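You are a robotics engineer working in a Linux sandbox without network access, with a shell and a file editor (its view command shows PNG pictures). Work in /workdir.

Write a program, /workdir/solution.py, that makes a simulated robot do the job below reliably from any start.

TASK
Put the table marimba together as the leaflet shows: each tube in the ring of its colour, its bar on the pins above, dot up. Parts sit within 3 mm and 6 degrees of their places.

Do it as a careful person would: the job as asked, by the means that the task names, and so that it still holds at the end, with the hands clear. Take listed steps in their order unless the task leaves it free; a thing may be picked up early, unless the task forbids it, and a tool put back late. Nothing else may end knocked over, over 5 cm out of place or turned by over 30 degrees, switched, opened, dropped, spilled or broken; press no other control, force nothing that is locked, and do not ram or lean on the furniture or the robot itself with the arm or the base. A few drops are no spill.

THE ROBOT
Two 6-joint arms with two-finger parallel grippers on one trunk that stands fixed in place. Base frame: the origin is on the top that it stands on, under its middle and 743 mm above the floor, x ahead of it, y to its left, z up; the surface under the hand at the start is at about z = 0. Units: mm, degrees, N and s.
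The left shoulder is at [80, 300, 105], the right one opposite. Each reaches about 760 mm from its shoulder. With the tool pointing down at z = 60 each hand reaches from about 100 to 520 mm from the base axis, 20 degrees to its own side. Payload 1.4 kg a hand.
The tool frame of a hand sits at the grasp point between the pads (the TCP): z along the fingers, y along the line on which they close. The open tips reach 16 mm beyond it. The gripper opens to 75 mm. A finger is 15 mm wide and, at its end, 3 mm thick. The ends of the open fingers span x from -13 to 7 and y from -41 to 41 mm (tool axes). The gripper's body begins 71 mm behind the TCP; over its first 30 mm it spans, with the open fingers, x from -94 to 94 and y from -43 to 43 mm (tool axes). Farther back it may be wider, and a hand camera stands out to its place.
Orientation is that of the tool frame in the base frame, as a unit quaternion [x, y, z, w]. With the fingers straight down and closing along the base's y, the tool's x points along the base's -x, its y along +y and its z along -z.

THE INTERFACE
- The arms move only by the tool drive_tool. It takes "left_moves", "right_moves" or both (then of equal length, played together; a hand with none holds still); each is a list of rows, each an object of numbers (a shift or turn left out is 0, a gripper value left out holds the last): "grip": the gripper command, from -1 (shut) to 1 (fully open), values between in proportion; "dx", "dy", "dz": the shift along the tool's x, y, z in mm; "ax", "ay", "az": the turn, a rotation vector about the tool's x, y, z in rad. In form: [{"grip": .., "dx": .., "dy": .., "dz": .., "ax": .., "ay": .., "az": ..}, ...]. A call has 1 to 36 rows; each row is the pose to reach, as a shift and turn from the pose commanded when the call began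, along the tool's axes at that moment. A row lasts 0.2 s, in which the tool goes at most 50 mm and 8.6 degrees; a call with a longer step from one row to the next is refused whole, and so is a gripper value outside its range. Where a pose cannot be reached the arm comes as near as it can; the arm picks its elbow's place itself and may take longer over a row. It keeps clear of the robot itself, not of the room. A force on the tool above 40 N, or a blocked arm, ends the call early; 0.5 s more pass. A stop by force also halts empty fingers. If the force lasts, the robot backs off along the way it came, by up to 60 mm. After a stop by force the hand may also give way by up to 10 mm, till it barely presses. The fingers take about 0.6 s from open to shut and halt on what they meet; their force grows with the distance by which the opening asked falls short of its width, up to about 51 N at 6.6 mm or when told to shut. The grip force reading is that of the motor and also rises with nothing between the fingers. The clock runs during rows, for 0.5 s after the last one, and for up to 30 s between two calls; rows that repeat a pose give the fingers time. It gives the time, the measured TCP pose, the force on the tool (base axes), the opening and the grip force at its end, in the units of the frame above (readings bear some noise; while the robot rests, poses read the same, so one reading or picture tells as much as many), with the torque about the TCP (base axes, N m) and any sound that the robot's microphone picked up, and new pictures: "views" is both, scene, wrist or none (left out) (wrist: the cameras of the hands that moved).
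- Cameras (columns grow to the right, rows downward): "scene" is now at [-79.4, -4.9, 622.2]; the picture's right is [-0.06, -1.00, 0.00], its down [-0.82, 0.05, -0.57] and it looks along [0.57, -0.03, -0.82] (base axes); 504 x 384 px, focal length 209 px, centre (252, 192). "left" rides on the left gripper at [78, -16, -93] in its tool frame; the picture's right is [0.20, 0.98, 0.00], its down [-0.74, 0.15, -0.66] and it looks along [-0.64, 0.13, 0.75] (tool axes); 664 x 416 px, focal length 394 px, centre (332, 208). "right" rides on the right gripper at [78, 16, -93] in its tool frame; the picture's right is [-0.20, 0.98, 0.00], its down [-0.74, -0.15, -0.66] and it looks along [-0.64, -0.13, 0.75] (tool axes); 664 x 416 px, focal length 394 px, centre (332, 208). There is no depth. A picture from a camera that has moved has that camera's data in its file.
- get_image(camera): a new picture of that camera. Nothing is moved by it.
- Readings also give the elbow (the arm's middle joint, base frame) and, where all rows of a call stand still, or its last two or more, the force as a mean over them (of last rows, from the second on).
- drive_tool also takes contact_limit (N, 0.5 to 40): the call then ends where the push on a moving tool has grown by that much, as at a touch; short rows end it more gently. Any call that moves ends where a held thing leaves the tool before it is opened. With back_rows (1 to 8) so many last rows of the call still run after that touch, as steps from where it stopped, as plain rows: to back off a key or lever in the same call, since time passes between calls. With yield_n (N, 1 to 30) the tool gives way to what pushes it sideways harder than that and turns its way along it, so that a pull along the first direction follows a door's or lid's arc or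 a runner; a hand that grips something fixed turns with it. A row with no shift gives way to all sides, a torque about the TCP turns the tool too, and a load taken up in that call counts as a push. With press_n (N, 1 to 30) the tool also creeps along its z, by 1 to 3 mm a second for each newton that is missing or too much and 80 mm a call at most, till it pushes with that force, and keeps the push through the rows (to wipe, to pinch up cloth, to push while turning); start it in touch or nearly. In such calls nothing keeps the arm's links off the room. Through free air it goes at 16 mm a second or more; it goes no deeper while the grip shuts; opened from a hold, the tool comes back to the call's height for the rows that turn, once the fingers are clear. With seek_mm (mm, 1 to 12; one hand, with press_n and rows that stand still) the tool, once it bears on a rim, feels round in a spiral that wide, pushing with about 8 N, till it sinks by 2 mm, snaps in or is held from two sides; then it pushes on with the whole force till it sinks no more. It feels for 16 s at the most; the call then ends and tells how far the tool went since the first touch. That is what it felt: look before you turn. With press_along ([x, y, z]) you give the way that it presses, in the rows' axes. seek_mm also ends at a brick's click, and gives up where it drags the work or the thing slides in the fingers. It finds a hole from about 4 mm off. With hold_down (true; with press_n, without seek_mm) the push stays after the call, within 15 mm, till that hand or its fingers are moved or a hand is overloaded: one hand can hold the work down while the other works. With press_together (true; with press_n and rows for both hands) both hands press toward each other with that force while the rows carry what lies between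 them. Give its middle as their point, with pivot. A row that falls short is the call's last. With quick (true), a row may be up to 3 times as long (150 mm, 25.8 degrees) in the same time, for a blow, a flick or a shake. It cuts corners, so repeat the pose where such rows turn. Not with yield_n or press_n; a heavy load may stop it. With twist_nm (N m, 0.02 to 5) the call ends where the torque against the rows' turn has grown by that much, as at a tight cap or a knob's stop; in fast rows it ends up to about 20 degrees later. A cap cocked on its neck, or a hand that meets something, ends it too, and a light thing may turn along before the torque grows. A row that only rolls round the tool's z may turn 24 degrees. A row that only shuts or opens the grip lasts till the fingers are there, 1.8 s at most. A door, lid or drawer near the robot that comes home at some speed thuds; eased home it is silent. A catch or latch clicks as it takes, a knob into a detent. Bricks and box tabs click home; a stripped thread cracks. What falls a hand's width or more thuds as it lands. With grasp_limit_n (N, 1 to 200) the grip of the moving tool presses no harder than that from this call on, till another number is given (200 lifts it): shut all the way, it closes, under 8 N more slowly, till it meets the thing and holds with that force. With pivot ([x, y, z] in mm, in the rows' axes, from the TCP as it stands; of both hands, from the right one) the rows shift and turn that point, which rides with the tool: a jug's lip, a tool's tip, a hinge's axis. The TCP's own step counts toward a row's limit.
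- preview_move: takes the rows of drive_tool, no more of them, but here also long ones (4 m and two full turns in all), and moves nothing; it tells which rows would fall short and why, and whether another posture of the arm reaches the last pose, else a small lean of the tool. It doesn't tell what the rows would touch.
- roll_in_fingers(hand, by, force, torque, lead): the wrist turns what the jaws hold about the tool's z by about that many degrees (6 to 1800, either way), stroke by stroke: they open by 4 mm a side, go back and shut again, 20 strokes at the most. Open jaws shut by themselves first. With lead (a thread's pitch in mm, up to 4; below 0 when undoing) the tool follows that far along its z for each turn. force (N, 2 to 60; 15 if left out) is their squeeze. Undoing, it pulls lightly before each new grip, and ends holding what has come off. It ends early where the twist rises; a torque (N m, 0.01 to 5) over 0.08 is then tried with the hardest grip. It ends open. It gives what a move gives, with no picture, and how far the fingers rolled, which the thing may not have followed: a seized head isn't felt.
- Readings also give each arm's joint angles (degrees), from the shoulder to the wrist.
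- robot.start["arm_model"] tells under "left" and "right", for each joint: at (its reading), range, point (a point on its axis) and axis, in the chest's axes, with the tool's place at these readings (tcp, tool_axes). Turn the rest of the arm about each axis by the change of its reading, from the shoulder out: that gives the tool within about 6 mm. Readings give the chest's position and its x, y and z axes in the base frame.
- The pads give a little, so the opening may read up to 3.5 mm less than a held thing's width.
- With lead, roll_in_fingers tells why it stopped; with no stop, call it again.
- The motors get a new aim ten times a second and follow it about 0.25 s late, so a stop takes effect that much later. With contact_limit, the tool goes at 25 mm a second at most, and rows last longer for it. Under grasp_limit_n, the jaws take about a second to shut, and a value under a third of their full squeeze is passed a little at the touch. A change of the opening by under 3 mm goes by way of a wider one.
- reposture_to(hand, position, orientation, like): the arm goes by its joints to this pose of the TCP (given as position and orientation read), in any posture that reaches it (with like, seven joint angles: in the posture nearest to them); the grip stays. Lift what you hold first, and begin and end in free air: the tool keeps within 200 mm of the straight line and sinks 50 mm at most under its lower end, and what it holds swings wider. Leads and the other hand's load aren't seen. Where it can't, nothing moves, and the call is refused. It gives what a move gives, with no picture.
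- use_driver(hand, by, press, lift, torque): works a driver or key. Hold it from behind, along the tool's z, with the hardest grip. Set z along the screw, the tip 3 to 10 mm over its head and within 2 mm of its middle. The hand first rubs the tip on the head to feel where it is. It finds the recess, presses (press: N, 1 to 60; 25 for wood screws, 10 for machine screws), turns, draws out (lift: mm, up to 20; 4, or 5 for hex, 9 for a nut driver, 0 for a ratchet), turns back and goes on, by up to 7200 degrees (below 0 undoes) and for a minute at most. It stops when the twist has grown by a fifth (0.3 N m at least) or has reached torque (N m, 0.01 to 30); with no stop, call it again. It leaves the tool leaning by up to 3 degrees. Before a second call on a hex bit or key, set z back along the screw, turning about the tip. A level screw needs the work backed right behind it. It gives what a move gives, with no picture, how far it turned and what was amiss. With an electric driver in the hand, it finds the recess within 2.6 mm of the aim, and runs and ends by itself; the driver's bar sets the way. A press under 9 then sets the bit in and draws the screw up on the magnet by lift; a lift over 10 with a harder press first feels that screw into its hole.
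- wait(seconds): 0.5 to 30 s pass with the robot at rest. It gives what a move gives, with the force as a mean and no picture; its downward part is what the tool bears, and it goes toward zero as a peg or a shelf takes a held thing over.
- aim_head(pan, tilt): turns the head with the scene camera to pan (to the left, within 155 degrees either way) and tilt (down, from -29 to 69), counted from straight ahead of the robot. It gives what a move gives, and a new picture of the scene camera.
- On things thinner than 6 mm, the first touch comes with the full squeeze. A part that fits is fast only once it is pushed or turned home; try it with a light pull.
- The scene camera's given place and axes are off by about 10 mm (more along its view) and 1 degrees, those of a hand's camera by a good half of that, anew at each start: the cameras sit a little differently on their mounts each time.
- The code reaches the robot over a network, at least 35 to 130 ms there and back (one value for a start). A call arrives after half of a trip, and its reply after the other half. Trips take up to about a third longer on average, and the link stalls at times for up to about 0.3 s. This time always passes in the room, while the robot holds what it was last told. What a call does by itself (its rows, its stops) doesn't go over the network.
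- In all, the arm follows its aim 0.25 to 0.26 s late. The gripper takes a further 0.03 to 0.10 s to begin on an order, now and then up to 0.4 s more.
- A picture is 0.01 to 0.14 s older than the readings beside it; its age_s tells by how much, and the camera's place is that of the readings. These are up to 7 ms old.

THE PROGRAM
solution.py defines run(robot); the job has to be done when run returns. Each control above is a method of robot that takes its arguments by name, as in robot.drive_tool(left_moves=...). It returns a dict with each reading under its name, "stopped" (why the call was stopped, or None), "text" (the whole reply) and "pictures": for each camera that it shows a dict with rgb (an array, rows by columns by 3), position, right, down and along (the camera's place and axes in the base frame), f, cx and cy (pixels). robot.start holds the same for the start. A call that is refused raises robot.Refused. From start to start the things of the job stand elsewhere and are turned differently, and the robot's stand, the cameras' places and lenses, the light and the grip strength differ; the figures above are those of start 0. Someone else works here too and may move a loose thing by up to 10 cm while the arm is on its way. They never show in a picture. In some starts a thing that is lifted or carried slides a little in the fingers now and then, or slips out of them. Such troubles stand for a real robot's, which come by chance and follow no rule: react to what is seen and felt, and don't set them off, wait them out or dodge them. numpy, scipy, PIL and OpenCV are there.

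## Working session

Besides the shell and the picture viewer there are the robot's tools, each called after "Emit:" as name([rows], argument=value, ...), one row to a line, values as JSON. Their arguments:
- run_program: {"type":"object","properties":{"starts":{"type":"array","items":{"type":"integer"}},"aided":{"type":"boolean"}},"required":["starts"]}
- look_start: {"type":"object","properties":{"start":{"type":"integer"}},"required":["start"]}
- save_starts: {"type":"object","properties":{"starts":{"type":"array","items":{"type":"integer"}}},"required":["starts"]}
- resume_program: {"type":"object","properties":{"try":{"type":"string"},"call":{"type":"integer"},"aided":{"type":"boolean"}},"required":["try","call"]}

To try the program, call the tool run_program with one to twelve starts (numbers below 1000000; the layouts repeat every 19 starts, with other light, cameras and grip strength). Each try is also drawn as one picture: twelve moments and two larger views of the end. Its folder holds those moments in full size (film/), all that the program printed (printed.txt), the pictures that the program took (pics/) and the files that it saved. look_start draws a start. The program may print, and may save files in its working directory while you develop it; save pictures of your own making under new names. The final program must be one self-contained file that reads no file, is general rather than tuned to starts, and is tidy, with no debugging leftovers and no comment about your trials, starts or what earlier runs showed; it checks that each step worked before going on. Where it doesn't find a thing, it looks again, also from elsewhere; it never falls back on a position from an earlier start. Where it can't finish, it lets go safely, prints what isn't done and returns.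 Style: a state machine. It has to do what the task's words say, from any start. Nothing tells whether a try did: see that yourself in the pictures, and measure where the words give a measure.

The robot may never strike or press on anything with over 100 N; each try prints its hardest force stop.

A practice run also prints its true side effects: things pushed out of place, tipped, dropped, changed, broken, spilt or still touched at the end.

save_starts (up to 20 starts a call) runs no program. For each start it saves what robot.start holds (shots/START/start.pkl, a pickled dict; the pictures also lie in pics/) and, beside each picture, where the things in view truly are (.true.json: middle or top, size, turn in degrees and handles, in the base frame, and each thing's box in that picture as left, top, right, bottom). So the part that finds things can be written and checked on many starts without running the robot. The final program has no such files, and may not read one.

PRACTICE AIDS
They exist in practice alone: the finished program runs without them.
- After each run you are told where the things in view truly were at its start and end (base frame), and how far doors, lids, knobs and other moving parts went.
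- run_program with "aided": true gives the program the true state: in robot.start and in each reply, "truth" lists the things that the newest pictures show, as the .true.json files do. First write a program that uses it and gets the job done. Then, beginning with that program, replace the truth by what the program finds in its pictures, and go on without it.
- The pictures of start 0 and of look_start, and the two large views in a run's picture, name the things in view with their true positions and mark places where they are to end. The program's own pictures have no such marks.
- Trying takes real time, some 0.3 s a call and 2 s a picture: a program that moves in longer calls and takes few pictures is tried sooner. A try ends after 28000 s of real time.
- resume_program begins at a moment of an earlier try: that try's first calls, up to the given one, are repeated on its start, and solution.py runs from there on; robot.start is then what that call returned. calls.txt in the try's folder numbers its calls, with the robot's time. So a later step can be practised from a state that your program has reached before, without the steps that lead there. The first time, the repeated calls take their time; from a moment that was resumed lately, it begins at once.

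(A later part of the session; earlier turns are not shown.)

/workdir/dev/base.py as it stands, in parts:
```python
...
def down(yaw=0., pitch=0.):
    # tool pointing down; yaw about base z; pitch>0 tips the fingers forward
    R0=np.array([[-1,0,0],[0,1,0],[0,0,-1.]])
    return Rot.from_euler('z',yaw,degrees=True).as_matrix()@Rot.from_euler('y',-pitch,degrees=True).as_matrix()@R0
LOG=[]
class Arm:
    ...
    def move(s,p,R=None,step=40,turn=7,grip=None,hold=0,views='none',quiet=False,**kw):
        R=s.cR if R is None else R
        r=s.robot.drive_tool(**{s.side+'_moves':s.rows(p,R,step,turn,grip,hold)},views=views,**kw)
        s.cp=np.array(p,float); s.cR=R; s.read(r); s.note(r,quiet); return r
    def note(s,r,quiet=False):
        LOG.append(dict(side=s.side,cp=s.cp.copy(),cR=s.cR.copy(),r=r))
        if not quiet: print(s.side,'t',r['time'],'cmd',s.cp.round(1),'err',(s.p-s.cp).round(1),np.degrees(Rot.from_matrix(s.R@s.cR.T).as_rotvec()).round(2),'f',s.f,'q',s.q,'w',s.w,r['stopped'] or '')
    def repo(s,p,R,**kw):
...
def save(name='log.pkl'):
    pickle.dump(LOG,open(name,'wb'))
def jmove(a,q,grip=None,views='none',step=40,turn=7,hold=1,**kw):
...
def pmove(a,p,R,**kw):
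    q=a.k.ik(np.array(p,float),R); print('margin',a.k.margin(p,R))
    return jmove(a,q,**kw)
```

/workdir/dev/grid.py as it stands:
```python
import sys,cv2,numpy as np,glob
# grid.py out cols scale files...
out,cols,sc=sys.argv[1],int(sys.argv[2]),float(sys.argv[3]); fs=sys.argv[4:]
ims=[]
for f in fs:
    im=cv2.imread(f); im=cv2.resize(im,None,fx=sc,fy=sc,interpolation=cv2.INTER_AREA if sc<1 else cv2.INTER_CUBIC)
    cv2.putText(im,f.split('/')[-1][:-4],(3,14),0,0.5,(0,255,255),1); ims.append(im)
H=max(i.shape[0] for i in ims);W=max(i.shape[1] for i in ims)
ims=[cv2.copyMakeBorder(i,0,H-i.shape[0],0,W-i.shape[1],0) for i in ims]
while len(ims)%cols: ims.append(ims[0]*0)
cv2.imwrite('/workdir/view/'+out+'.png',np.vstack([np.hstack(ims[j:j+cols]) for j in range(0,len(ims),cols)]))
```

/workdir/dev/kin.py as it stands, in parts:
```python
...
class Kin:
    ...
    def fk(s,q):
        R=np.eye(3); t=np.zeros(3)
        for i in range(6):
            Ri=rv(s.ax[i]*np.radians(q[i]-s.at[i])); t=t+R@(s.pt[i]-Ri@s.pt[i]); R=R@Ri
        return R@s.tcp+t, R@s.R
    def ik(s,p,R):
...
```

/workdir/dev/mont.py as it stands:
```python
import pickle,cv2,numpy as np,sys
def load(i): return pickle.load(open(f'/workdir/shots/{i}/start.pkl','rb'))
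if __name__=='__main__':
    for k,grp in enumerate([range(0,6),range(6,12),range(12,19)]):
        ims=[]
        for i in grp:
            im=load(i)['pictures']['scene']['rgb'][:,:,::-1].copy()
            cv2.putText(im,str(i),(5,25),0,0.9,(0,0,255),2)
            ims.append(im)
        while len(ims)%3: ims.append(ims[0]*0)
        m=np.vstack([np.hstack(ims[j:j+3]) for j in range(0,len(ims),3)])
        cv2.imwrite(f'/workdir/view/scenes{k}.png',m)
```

```bash
cd /workdir; D=$(ls -d runs/* | tail -1); echo $D; cat $D/printed.txt; python3 dev/grid.py a 2 1 $(ls $D/pics/*_right.png | tail -3)
```

```text
runs/005_start4
margin 12.461939823104032
right t 2.6 cmd [ 200.1 -540.   220. ] err [-0.6  0.7 -6.1] [0.76 0.69 0.76] f [-0.9  1.3 -0.7] q [-59.9  -5.5   0.   89.3  75.2  88.9  -3.5] w 75.1 
margin 10.375002954742186
right t 5.8 cmd [ 330. -160.  220.] err [-3.7 -0.4  1.8] [ 0.27 -0.25  0.39] f [ 0.3 -0.4  0. ] q [27.7  0.9  0.  81.1 77.7 90.6  2.2] w 75.1 
hold cmd [0. 0. 0.] got [-3.6 -0.2  2. ] [ 0.27 -0.25  0.39] [-0.9 -0.4 -0.5]
step cmd [1. 0. 0.] got [-2.6  0.3  1.4] [ 0.24 -0.12  0.37] [-1.  -0.5 -0.3]
step cmd [2. 0. 0.] got [-1.4  0.2  0.8] [ 0.24 -0.    0.26] [-0.7 -0.4 -1. ]
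step cmd [3. 0. 0.] got [-0.4  0.8  0.5] [0.21 0.11 0.26] [-0.9 -0.8 -0.9]
step cmd [4. 0. 0.] got [0.4 1.1 0.1] [0.1  0.2  0.14] [-1.8  0.1 -0.1]
step cmd [5. 0. 0.] got [2.2 1.6 0.8] [0.12 0.09 0.14] [-0.6 -0.6 -0.2]
step cmd [4. 0. 0.] got [2.2 1.5 0.8] [0.12 0.09 0.14] [1.1 0.  0.2]
step cmd [3. 0. 0.] got [2.  1.8 0.8] [ 0.26 -0.    0.15] [-0.8 -0.1  0.6]
step cmd [2. 0. 0.] got [1.7 2.2 0.4] [ 0.24 -0.    0.26] [ 1.  -0.5  0.7]
step cmd [1. 0. 0.] got [1.8 2.  0.4] [ 0.24 -0.    0.26] [0.8 0.4 0.8]
step cmd [0. 0. 0.] got [ 1.2  1.9 -0.1] [0.08 0.19 0.25] [1.1 1.  0.7]
step cmd [-1.  0.  0.] got [-0.1  1.5  0.2] [0.1  0.08 0.25] [1.4 0.5 1.1]
step cmd [-2.  0.  0.] got [-0.1  1.5  0.2] [0.1  0.08 0.25] [1.2 1.  0.2]
step cmd [0. 0. 0.] got [-0.2  1.6 -0.1] [0.17 0.21 0.38] [-0.5 -0.8 -0.1]
step cmd [0. 1. 0.] got [-0.2  1.6 -0.1] [0.08 0.19 0.25] [-0.6  0.1  0.5]
step cmd [0. 2. 0.] got [-0.3  1.9 -0.1] [-0.01  0.17  0.12] [-1.1 -1.2 -0.6]
step cmd [0. 3. 0.] got [-0.5  2.5  0.1] [0.1  0.2  0.14] [ 0.1 -0.6  0.4]
step cmd [0. 4. 0.] got [-1.5  4.  -0.1] [0.08 0.19 0.25] [0.  0.6 0.8]
step cmd [0. 5. 0.] got [-1.8  4.6  0.3] [0.1  0.2  0.14] [-0.3 -0.8 -0.5]
step cmd [0. 4. 0.] got [-1.7  4.4  0.3] [0.12 0.09 0.14] [ 0.7  0.1 -0.3]
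step cmd [0. 3. 0.] got [-1.7  4.   0.1] [0.14 0.09 0.03] [-0.7 -0.5  0.6]
step cmd [0. 2. 0.] got [-1.3  3.3  0.1] [0.11 0.22 0.  ] [ 0.5  0.4 -0.1]
step cmd [0. 1. 0.] got [-1.3  3.1  0.2] [0.03 0.07 0.01] [0.1 0.4 0.5]
step cmd [0. 0. 0.] got [-1.2  3.1  0.1] [0.03 0.07 0.01] [1.2 0.7 1.1]
step cmd [ 0. -1.  0.] got [-0.6  1.8 -0.1] [-0.02  0.19  0.1 ] [0.6 0.3 0.9]
step cmd [ 0. -2.  0.] got [ 0.2  0.3 -0. ] [ 0.03  0.08 -0.02] [0.2 0.7 0.2]
step cmd [0. 0. 0.] got [-0.1  0.5 -0.5] [-0.11  0.17 -0.03] [ 0.9  0.2 -0.2]
step cmd [0. 0. 1.] got [-0.1  0.5 -0.5] [-0.11  0.17 -0.03] [ 0.6  0.2 -1.9]
step cmd [0. 0. 2.] got [-0.4  0.7 -0.6] [-0.13  0.17  0.08] [0.2 0.1 0. ]
step cmd [0. 0. 3.] got [-0.6  0.9  1.6] [0.01 0.06 0.12] [-0.4  0.1 -1.3]
step cmd [0. 0. 4.] got [-0.   0.6  3.3] [ 0.06 -0.16  0.11] [-0.2 -0.2 -0.9]
step cmd [0. 0. 5.] got [0.1 0.4 3.3] [ 0.08 -0.15 -0.  ] [-0.1 -0.1 -1.8]
step cmd [0. 0. 4.] got [-0.   0.7  3.3] [ 0.06 -0.16  0.11] [ 0.3  1.3 -0.6]
step cmd [0. 0. 3.] got [-0.1  0.8  3.3] [ 0.06 -0.16  0.11] [-0.3  0.5 -0.3]
step cmd [0. 0. 2.] got [-0.2  0.9  3.3] [ 0.06 -0.16  0.11] [ 0.1 -0.3  0.6]
step cmd [0. 0. 1.] got [-0.6  0.3  1. ] [-0.08  0.06 -0.04] [ 0.7  0.4 -0.2]
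step cmd [0. 0. 0.] got [-0.3  0.4  0.2] [-0.08  0.06 -0.04] [1.  0.7 0.6]
step cmd [ 0.  0. -1.] got [-0.4  0.5 -1.3] [-0.13  0.28 -0.03] [1.3 0.7 0.9]
step cmd [ 0.  0. -2.] got [-0.4  0.5 -1.3] [-0.15  0.28  0.08] [ 0.3 -0.3  0.5]
step cmd [0. 0. 0.] got [-0.5  0.7 -1.3] [-0.15  0.28  0.08] [ 0.5  0.3 -0.1]
return0 [0, 0, 15] cmd [0. 0. 0.] got [-0.6  1.4 -0.6] [-0.33  0.47  0.18] [0.7 0.  0.4]
return0 [0, 0, -15] cmd [0. 0. 0.] got [-2.  -0.1  0.8] [ 0.25 -0.46  0.11] [-1.9 -0.6 -1.6]
return0 [15, 0, 0] cmd [0. 0. 0.] got [ 2.8  0.9 -0.3] [-0.05 -0.07 -0.02] [1.8 0.3 0.8]
return0 [0, 15, 0] cmd [0. 0. 0.] got [ 1.4  4.3 -0.7] [-0.17 -0.07 -0.06] [0.2 1.1 1.4]
return1 [0, 0, 15] cmd [0. 0. 0.] got [ 0.2 -0.  -0.9] [-0.65  0.53 -0.12] [0.2 1.3 0.9]
return1 [0, 0, -15] cmd [0. 0. 0.] got [-1.2 -0.2 -0.4] [-0.18 -0.44 -0.18] [-1.2 -0.6 -0.9]
return1 [15, 0, 0] cmd [0. 0. 0.] got [ 3.7  1.5 -0.4] [-0.02 -0.29  0.08] [ 1.  -0.6  1.1]
return1 [0, 15, 0] cmd [0. 0. 0.] got [ 0.5  2.8 -1.5] [-0.33  0.12 -0.07] [0.2 1.1 1.6]
return2 [0, 0, 15] cmd [0. 0. 0.] got [-0.5  1.1  1.3] [-0.57  0.18 -0.11] [0.9 1.  0.6]
return2 [0, 0, -15] cmd [0. 0. 0.] got [-0.9 -1.  -2. ] [-0.39 -0.12 -0.1 ] [-1.2 -0.2 -0.2]
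return2 [15, 0, 0] cmd [0. 0. 0.] got [ 3.3 -0.2 -1.2] [-0.16 -0.21  0.07] [0.9 0.  1.1]
return2 [0, 15, 0] cmd [0. 0. 0.] got [ 1.4  2.1 -1.5] [-0.28 -0.1  -0.08] [0.7 0.5 0.9]
margin 3.946059856381055
right t 68.7 cmd [ 330. -130.  200.] err [0.8 1.3 0.3] [-0.13 -0.64  0.57] f [-0.3  0.6 -0.7] q [ 17.7   2.3   0.   89.   83.6  76.1 107.7] w 75.1 
margin 8.888670166775256
right t 69.6 cmd [ 357. -130.  175.] err [-2.8  0.3  6.2] [-0.22 -0.81 -0.02] f [-0.3  1.1  0.6] q [ 16.3   6.2   0.   89.1  79.7  76.  106.8] w 75.1 
```

View /workdir/view/a.png

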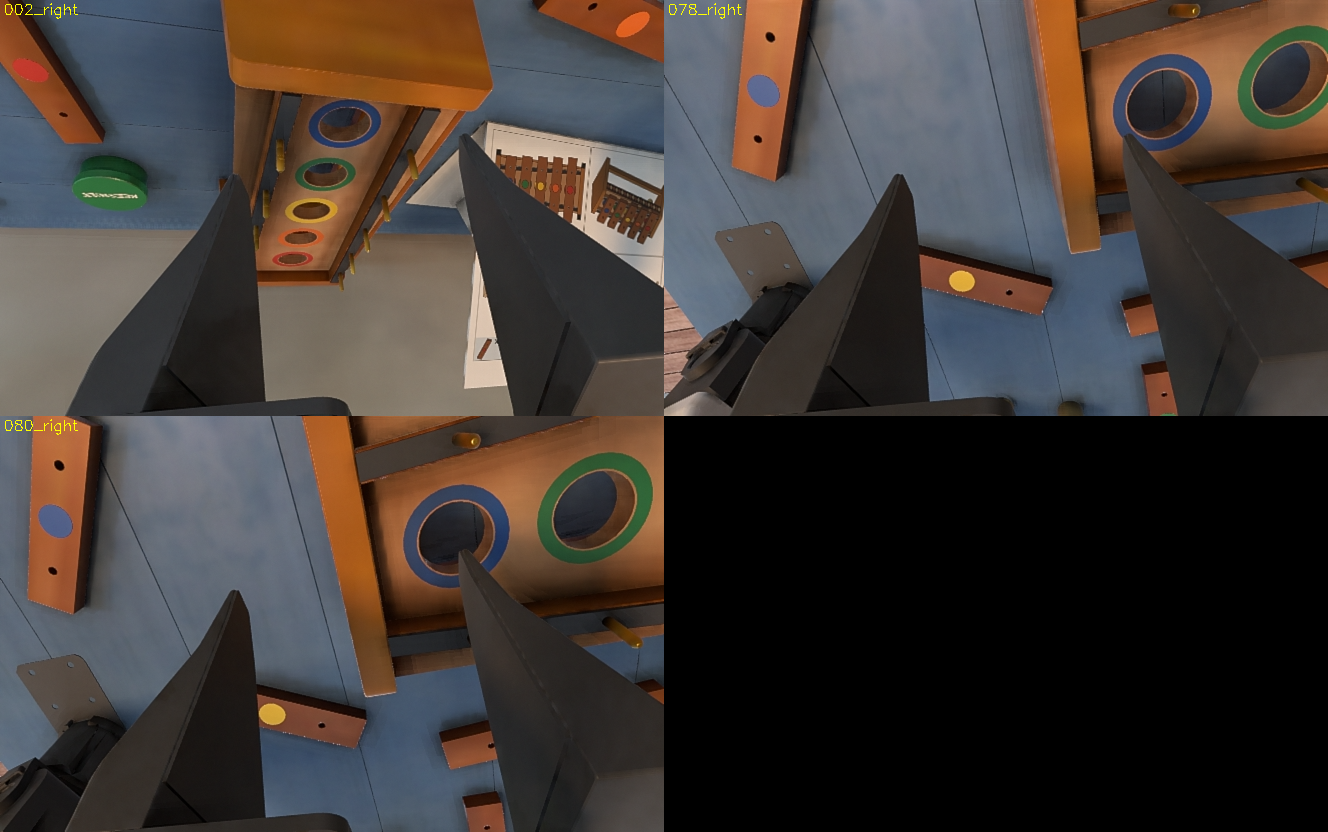

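```bash
cd /workdir; cat > dev/e1.py <<'E'
def run(robot):
    A=Arm(robot,'right'); A.k=Kin(robot.start,'right')
    A.cp=np.array([357,-130,175.]); A.cR=down(-90,-15)
    def fr(r): print([ (t['centre'],t['yaw'],t['tilt']) for t in r['truth'] if 'frame' in t['name']], r['right_gripper_force'],r['right_moment'])
    fr(A.move([357,-125,160],grip=0.2,views='wrist'))
    r=A.move([357,-125,125],contact_limit=6,views='wrist'); print(r['text']); fr(r)
    A.cp=A.p.copy()
    fr(A.move(A.cp+[0,0,3],views='wrist'))
    fr(A.move(A.cp,grip=-1,hold=2,views='wrist'))
    for i in range(4): fr(A.move(A.cp+[-20,0,0],step=8,views='scene'))
    for i in range(4): fr(A.move(A.cp+[0,20,0],step=8,views='scene'))
    fr(A.move(A.cp,grip=0,hold=2,views='wrist'))
    fr(A.move(A.cp+[0,0,30],views='both'))
    save()
E
cat dev/base.py dev/kin.py dev/e1.py > solution.py
```

```text
(no output)
```

Emit:
resume_program(try="runs/005_start4", call=68, aided=true)

```text
start 4: the program ran to its end; ended at 85 s after 14 calls; force stops 0; side effects: none; picture: runs/006_start4/film.png
truly, at the start (base frame, mm): marimba frame middle [513.0, -133.0, 81.0], turned 179.0 degrees; red-collared tube middle [277.0, 189.0, 53.0], turned 33.0 degrees; red-dotted bar middle [491.0, -361.0, 8.0], turned -83.0 degrees; orange-collared tube middle [244.0, -486.0, 47.0], turned -27.0 degrees; orange-dotted bar middle [374.0, 122.0, 8.0], turned -10.0 degrees; yellow-collared tube middle [293.0, 278.0, 40.0], turned 16.0 degrees; yellow-dotted bar middle [250.0, -291.0, 8.0], turned 62.0 degrees; green-collared tube middle [364.0, 254.0, 35.0], turned -75.0 degrees; green-dotted bar middle [430.0, -525.0, 8.0], turned -178.0 degrees; blue-collared tube middle [323.0, -506.0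, 31.0], turned -83.0 degrees; blue-dotted bar middle [148.0, -90.0, 8.0], turned 146.0 degrees; leaflet middle [632.0, 273.0, 133.0], turned -96.0 degrees
truly, at the end (base frame, mm): marimba frame middle [453.0, -146.0, 81.0], turned 174.0 degrees; red-collared tube middle [277.0, 189.0, 53.0], turned 33.0 degrees; red-dotted bar middle [491.0, -361.0, 8.0], turned -83.0 degrees; orange-collared tube middle [244.0, -486.0, 47.0], turned -27.0 degrees; orange-dotted bar middle [374.0, 122.0, 8.0], turned -10.0 degrees; yellow-collared tube middle [293.0, 278.0, 40.0], turned 16.0 degrees; yellow-dotted bar middle [250.0, -291.0, 8.0], turned 62.0 degrees; green-collared tube middle [364.0, 254.0, 35.0], turned -75.0 degrees; green-dotted bar middle [430.0, -525.0, 8.0], turned -178.0 degrees; blue-collared tube middle [323.0, -506.0, 31.0], turned -83.0 degrees; blue-dotted bar middle [148.0, -90.0, 8.0], turned 146.0 degrees; leaflet middle [632.0, 273.0, 133.0], turned -96.0 degrees
.48 -0.06] f [-1.2  0.4 -2. ] q [ 16.7   6.2   0.   97.7  71.2  75.7 107.4] w 44.9 
[([513.0, -133.0, 81.0], 179.0, 0)] 0.1 [0.02, -0.04, -0.01]
right t 74.4 cmd [ 355.2 -125.8  144.6] err [ 0.4  0.1 -1.8] [ 0.11 -0.57  0.58] f [ 0.9 -1.6  0.7] q [ 16.7   6.4   0.   97.7  71.   75.7 106.6] w 15.8 
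[([513.0, -134.0, 81.0], 179.0, 0)] 57.6 [0.21, 0.52, 0.5]
right t 75.6 cmd [ 335.2 -125.8  144.6] err [16.4  0.4 -1.4] [ 0.61 -1.85 -0.82] f [ 6.7 -1.9  1.1] q [ 17.    3.9   0.  100.8  68.7  75.7 108.4] w 16.3 
[([510.0, -139.0, 81.0], 177.0, 0)] 57.8 [0.08, 0.73, 0.41]
right t 76.8 cmd [ 315.2 -125.8  144.6] err [23.5  0.6 -1.7] [ 0.7  -2.45 -3.1 ] f [ 7.2 -0.3  0.2] q [ 18.1  -0.2   0.  105.1  67.   76.2 111.9] w 16.4 
[([497.0, -146.0, 81.0], 174.0, 0)] 57.9 [0.15, 0.68, 0.05]
right t 77.9 cmd [ 295.2 -125.8  144.6] err [23.4  0.7 -1.5] [ 0.62 -2.19 -3.23] f [ 7.6 -0.4  0.8] q [ 19.5  -4.3   0.  109.   67.1  76.4 113.5] w 16.3 
[([476.0, -146.0, 81.0], 174.0, 0)] 58.2 [0.01, 0.85, 0.12]
right t 79.1 cmd [ 275.2 -125.8  144.6] err [23.5  0.5 -1.5] [ 0.62 -2.05 -3.05] f [ 8.7 -0.7  0.4] q [ 21.   -8.3   0.  112.4  67.5  76.6 114.8] w 16.3 
[([457.0, -146.0, 81.0], 174.0, 0)] 58.1 [0.08, 0.91, 0.11]
right t 80.3 cmd [ 275.2 -105.8  144.6] err [ 21.1 -16.2  -1.6] [-2.25 -3.04 -3.59] f [ 5.2 -8.1  5.2] q [ 23.9  -8.6   0.  111.8  68.1  80.1 117.8] w 16.4 
[([453.0, -148.0, 81.0], 173.0, 0)] 57.6 [0.31, 0.45, -0.5]
right t 81.0 cmd [275.2 -85.8 144.6] err [ 21.4 -35.9  -1.7] [-2.89 -3.57 -3.33] f [ 4.3 -8.7  2.8] q [ 24.4  -8.5   0.  111.6  68.1  80.8 117.8] w 16.4 
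[([454.0, -147.0, 81.0], 173.0, 0)] 58.3 [0.22, 0.5, -0.49]
right t 81.8 cmd [275.2 -65.8 144.6] err [ 21.4 -55.7  -1.6] [-2.81 -3.51 -3.16] f [ 4.9 -9.5  3.2] q [ 24.4  -8.5   0.  111.6  68.1  80.9 117.8] w 16.4 
[([454.0, -146.0, 81.0], 173.0, 0)] 58.0 [0.19, 0.61, -0.49]
right t 82.6 cmd [275.2 -45.8 144.6] err [ 21.8 -74.7  -1. ] [-3.22 -3.46 -2.91] f [ 5.  -9.4  4.8] q [ 24.7  -8.2   0.  111.1  68.4  81.1 117.8] w 16.4 
[([454.0, -146.0, 82.0], 173.0, 0)] 57.7 [0.2, 0.5, -0.55]
right t 84.0 cmd [275.2 -45.8 144.6] err [ 14.1 -60.3   1.4] [-0.86 -2.88 -0.46] f [ 0.9 -1.4  0.3] q [ 26.7  -8.1   0.  111.1  67.8  78.8 117.8] w 37.6 
[([454.0, -146.0, 81.0], 173.0, 0)] 0.2 [-0.06, -0.02, 0.0]
right t 84.7 cmd [275.2 -45.8 174.6] err [  6.4 -55.4  -5.8] [-0.54 -0.56  0.5 ] f [ 0.2 -0.4 -1.6] q [ 27.4  -6.8   0.  104.9  74.7  77.4 117.8] w 37.4 
[([453.0, -146.0, 81.0], 174.0, 0)] 0.0 [0.0, -0.06, 0.02]
```

```bash
cd /workdir; D=$(ls -d runs/* | tail -1); head -c 2300 $D/printed.txt | grep -v '^left\|^chest'; python3 dev/grid.py a 2 1 $(ls $D/pics/*_right.png | tail -5 | head -4)
```

```text
right t 70.0 cmd [ 357. -125.  160.] err [-0.1 -2.   5.7] [-0.14 -0.71 -0.18] f [ 0.6  0.2 -0.1] q [ 16.6   6.5   0.   92.5  76.   75.9 107.3] w 44.9 
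[([513.0, -133.0, 81.0], 179.0, 0)] 0.1 [0.0, 0.02, 0.03]
right t 72.0 cmd [ 357. -125.  125.] err [-1.8 -0.8 16.6] [ 0.11 -0.48 -0.06] f [-0.8 -0.7 -0.2] q [ 16.7   6.2   0.   98.3  70.6  75.7 107.3] w 44.9 stopped in row 1 (right hand): the force on the tool changed by as much as was asked; the commanded pose now lies on the row's line, as far along as the tool got
time: 72.0
right_position: [355.2, -125.8, 141.6]
right_orientation: [0.701, 0.701, 0.096, -0.09]
right_contact_force: [-0.8, -0.7, -0.2]
right_moment: [0.01, -0.03, 0.0]
right_gripper_width: 44.9
right_gripper_force: 0.0
right_joint angles: [16.7, 6.2, 0.0, 98.3, 70.6, 75.7, 107.3]
right_elbow: [106.4, -285.6, 370.6]
right joints allow a turn about the tool's z of: [10.0, -240.0]
head pan, tilt: [-9.7, 50.8]
stopped in row 1 (right hand): the force on the tool changed by as much as was asked; the commanded pose now lies on the row's line, as far along as the tool got
[([513.0, -133.0, 81.0], 179.0, 0)] 0.0 [0.01, -0.03, 0.0]
right t 72.8 cmd [ 355.2 -125.8  144.6] err [ 0.2  0.1 -0.5] [ 0.11 -0.48 -0.06] f [-1.2  0.4 -2. ] q [ 16.7   6.2   0.   97.7  71.2  75.7 107.4] w 44.9 
[([513.0, -133.0, 81.0], 179.0, 0)] 0.1 [0.02, -0.04, -0.01]
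right t 74.4 cmd [ 355.2 -125.8  144.6] err [ 0.4  0.1 -1.8] [ 0.11 -0.57  0.58] f [ 0.9 -1.6  0.7] q [ 16.7   6.4   0.   97.7  71.   75.7 106.6] w 15.8 
[([513.0, -134.0, 81.0], 179.0, 0)] 57.6 [0.21, 0.52, 0.5]
right t 75.6 cmd [ 335.2 -125.8  144.6] err [16.4  0.4 -1.4] [ 0.61 -1.85 -0.82] f [ 6.7 -1.9  1.1] q [ 17.    3.9   0.  100.8  68.7  75.7 108.4] w 16.3 
[([510.0, -139.0, 81.0], 177.0, 0)] 57.8 [0.08, 0.73, 0.41]
right t 76.8 cmd [ 315.2 -125.8  144.6] err [23.5  0.6 -1.7] [ 0.7  -2.45 -3.1 ] f [ 7.2 -0.3  0.2] q [ 1
```

View /workdir/view/a.png

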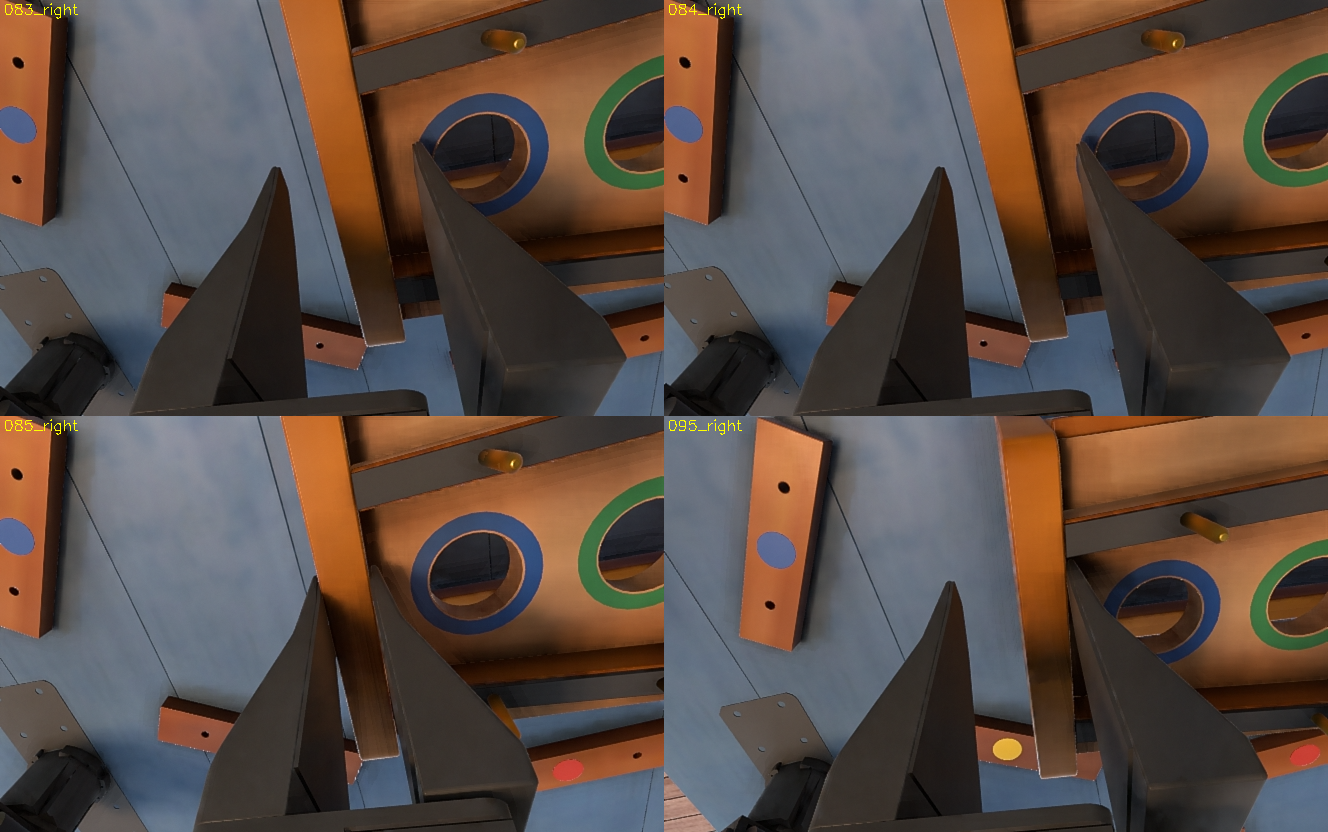

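```bash
cd /workdir; python3 - <<'E'
import sys; sys.path.insert(0,'dev')
from mont import *
def c(i,cam,x0,y0,w=200,h=200,s=2):
    return cv2.resize(load(i)['pictures'][cam]['rgb'][y0:y0+h,x0:x0+w,::-1],None,fx=s,fy=s,interpolation=cv2.INTER_CUBIC)
a=[c(0,'left',464,0),c(13,'left',464,20),c(14,'right',0,80),c(13,'right',300,60),c(3,'left',320,20),c(5,'right',280,50),c(7,'right',130,30),c(10,'right',464,110)]
cv2.imwrite('view/a.png',np.vstack([np.hstack(a[:4]),np.hstack(a[4:])]))
E
```

```text
(no output)
```

View /workdir/view/a.png

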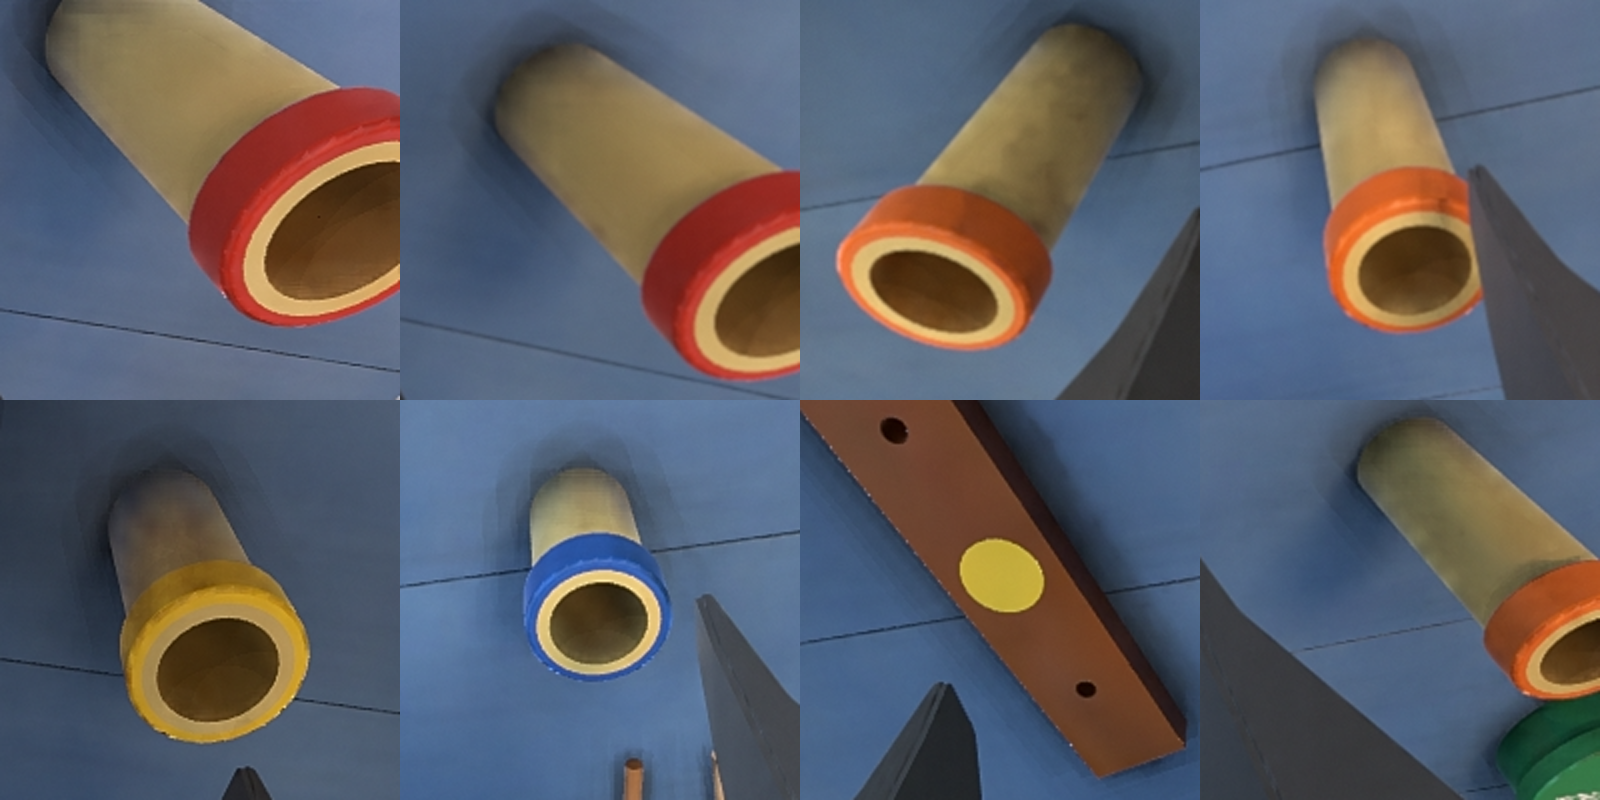

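```bash
cd /workdir; cat > dev/e1.py <<'E'
BODY=np.array([[x,y,z] for x in(-94,94) for y in(-43,43) for z in(-71,-101)]+[[x,y,16] for x in(-13,7) for y in(-41,41)])
def run(robot):
    rng=np.random.default_rng(1)
    fr=[t for t in robot.start['truth'] if 'frame' in t['name']][0]; c=np.array(fr['centre'][:2])
    arms={}
    for side in('left','right'):
        A=arms[side]=Arm(robot,side); A.k=Kin(robot.start,side)
        pmove(A,A.cp+[-60,0,130],down(0,30)); jmove(A,[-60,-20,80,60,90,0])
    for pan,tilt in[(0,55),(25,55),(-25,55),(0,69)]:
        LOG.append(dict(side='scene',r=robot.aim_head(pan=pan,tilt=tilt)))
    for side,A in arms.items():
        k=A.k; sg=k.sg; cam=np.array([78,-16*sg,-93.]); al=np.array([-0.64,0.13*sg,0.75])
        def low(q):
            p,R=k.fk(q); return (p+BODY@R.T)[:,2].min()
        Q=[]
        while len(Q)<16:
            q=rng.uniform([-20,-30,25,30,30,-110],[80,60,130,84,150,110])
            p,R=k.fk(q); o=p+R@cam; a=R@al
            if not 195<low(q)<270 or a[2]>-0.35 or p[0]<180: continue
            hit=o+a*(126-o[2])/a[2]
            if np.linalg.norm(hit[:2]-c)<80: Q.append(q)
        Q.sort(key=lambda q:q[5]); cur=k.ik(A.cp,A.cR)
        def go(q,views='wrist'):
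            nonlocal cur
            if min(low(cur+(q-cur)*t) for t in np.linspace(0,1,20))<185:
                jmove(A,(cur+q)/2-[0,5,10,10,0,0])
            jmove(A,q,views=views); cur=q
        for q in Q: go(q)
        q=Q[10]; go(q)
        for j in range(6):
            for s in(1,-1):
                go(q+np.eye(6)[j]*s*3,'none'); go(q)
        for g in(0.5,0,-0.5,-1,1): jmove(A,q,grip=g,views='wrist')
        go(np.array([-60,-20,80,60,90,0.]),'none')
    save()
E
cat dev/base.py dev/kin.py dev/e1.py | sed 's/if not quiet: print/if r["stopped"]: print/' > solution.py
```

```text
(no output)
```

Emit:
run_program(starts=[18,7], aided=true)

```text
start 18: the program ran to its end; ended at 175 s after 104 calls; force stops 0; side effects: none; picture: runs/007_start18/film.png
truly, at the start (base frame, mm): marimba frame middle [320.0, -10.0, 81.0], turned -2.0 degrees; red-collared tube middle [265.0, 365.0, 53.0], turned -106.0 degrees; red-dotted bar middle [387.0, -203.0, 8.0], turned 110.0 degrees; orange-collared tube middle [377.0, -449.0, 47.0], turned 74.0 degrees; orange-dotted bar middle [173.0, 183.0, 8.0], turned 113.0 degrees; yellow-collared tube middle [346.0, 402.0, 40.0], turned 73.0 degrees; yellow-dotted bar middle [233.0, -365.0, 8.0], turned 104.0 degrees; green-collared tube middle [452.0, 464.0, 35.0], turned -80.0 degrees; green-dotted bar middle [292.0, -523.0, 8.0], turned -87.0 degrees; blue-collared tube middle [253.0, -192.0, 31.0], turned -23.0 degrees; blue-dotted bar middle [433.0, 252.0, 8.0], turned -80.0 degrees; leaflet middle [654.0, 297.0, 133.0], turned -89.0 degrees; beeswax tin lid middle [660.0, -240.0, 27.0], turned -90.0 degrees; beeswax tin middle [660.0, -240.0, 15.0], turned -90.0 degrees; marimba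 mallet middle [640.0, -420.0, 11.0], turned -86.0 degrees; marimba mallet middle [640.0, -470.0, 11.0], turned -95.0 degrees
truly, at the end (base frame, mm): marimba frame middle [320.0, -10.0, 81.0], turned -2.0 degrees; red-collared tube middle [265.0, 365.0, 53.0], turned -106.0 degrees; red-dotted bar middle [387.0, -203.0, 8.0], turned 110.0 degrees; orange-collared tube middle [377.0, -449.0, 47.0], turned 74.0 degrees; orange-dotted bar middle [173.0, 183.0, 8.0], turned 113.0 degrees; yellow-collared tube middle [346.0, 402.0, 40.0], turned 73.0 degrees; yellow-dotted bar middle [233.0, -365.0, 8.0], turned 104.0 degrees; green-collared tube middle [452.0, 464.0, 35.0], turned -80.0 degrees; green-dotted bar middle [292.0, -523.0, 8.0], turned -87.0 degrees; blue-collared tube middle [253.0, -192.0, 31.0], turned -23.0 degrees; blue-dotted bar middle [433.0, 252.0, 8.0], turned -80.0 degrees
margin 14.301016961322816
margin 13.570520243480232

start 7: the program ran to its end; ended at 176 s after 104 calls; force stops 0; side effects: none; picture: runs/007_start7/film.png
truly, at the start (base frame, mm): marimba frame middle [306.0, 0.0, 81.0], turned 104.0 degrees; red-collared tube middle [468.0, 258.0, 53.0], turned 166.0 degrees; red-dotted bar middle [498.0, -1.0, 8.0], turned -171.0 degrees; orange-dotted bar middle [302.0, 238.0, 8.0], turned -90.0 degrees; yellow-collared tube middle [482.0, 376.0, 40.0], turned -102.0 degrees; yellow-dotted bar middle [423.0, -359.0, 8.0], turned -75.0 degrees; green-dotted bar middle [77.0, -161.0, 8.0], turned 86.0 degrees; blue-collared tube middle [278.0, -257.0, 31.0], turned 34.0 degrees; blue-dotted bar middle [310.0, 353.0, 8.0], turned 80.0 degrees; leaflet middle [663.0, 294.0, 133.0], turned -86.0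 degrees; beeswax tin lid middle [660.0, -240.0, 27.0], turned -90.0 degrees; beeswax tin middle [660.0, -240.0, 15.0], turned -90.0 degrees; marimba mallet middle [640.0, -420.0, 11.0], turned -86.0 degrees; marimba mallet middle [640.0, -470.0, 11.0], turned -95.0 degrees
truly, at the end (base frame, mm): marimba frame middle [306.0, 0.0, 81.0], turned 104.0 degrees; red-collared tube middle [468.0, 258.0, 53.0], turned 166.0 degrees; red-dotted bar middle [498.0, -1.0, 8.0], turned -171.0 degrees; orange-collared tube middle [332.0, -507.0, 47.0], turned 173.0 degrees; orange-dotted bar middle [302.0, 238.0, 8.0], turned -90.0 degrees; yellow-collared tube middle [482.0, 376.0, 40.0], turned -102.0 degrees; yellow-dotted bar middle [423.0, -359.0, 8.0], turned -75.0 degrees; green-collared tube middle [314.0, 476.0, 35.0], turned -25.0 degrees; green-dotted bar middle [77.0, -161.0, 8.0], turned 86.0 degrees; blue-collared tube middle [278.0, -257.0, 31.0], turned 34.0 degrees; blue-dotted bar middle [310.0, 353.0, 8.0], turned 80.0 degrees
margin 13.372108780548672
margin 12.45009325845335
```

```bash
cd /workdir; python3 - <<'E'
import pickle,cv2,numpy as np
L=pickle.load(open('runs/007_start7/log.pkl','rb'))
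E=[e for e in L if e['side']=='right' and e['r']['pictures']]
print(len(E),[e['r']['right_gripper_width'] for e in E[-6:]])
ims=[(255*(e['r']['pictures']['right']['rgb'][:,:,::-1]/255.)**.6).astype(np.uint8) for e in (E[-1],E[-4],E[-2])]
im=np.hstack([cv2.resize(ims[1][110:,100:640],None,fx=2,fy=2,interpolation=cv2.INTER_CUBIC),cv2.resize(ims[2][110:,190:540],None,fx=2,fy=2,interpolation=cv2.INTER_CUBIC)])
cv2.imwrite('view/a.png',im)
E
```

```text
34 [75.2, 56.0, 37.9, 19.4, 0.2, 74.9]
```

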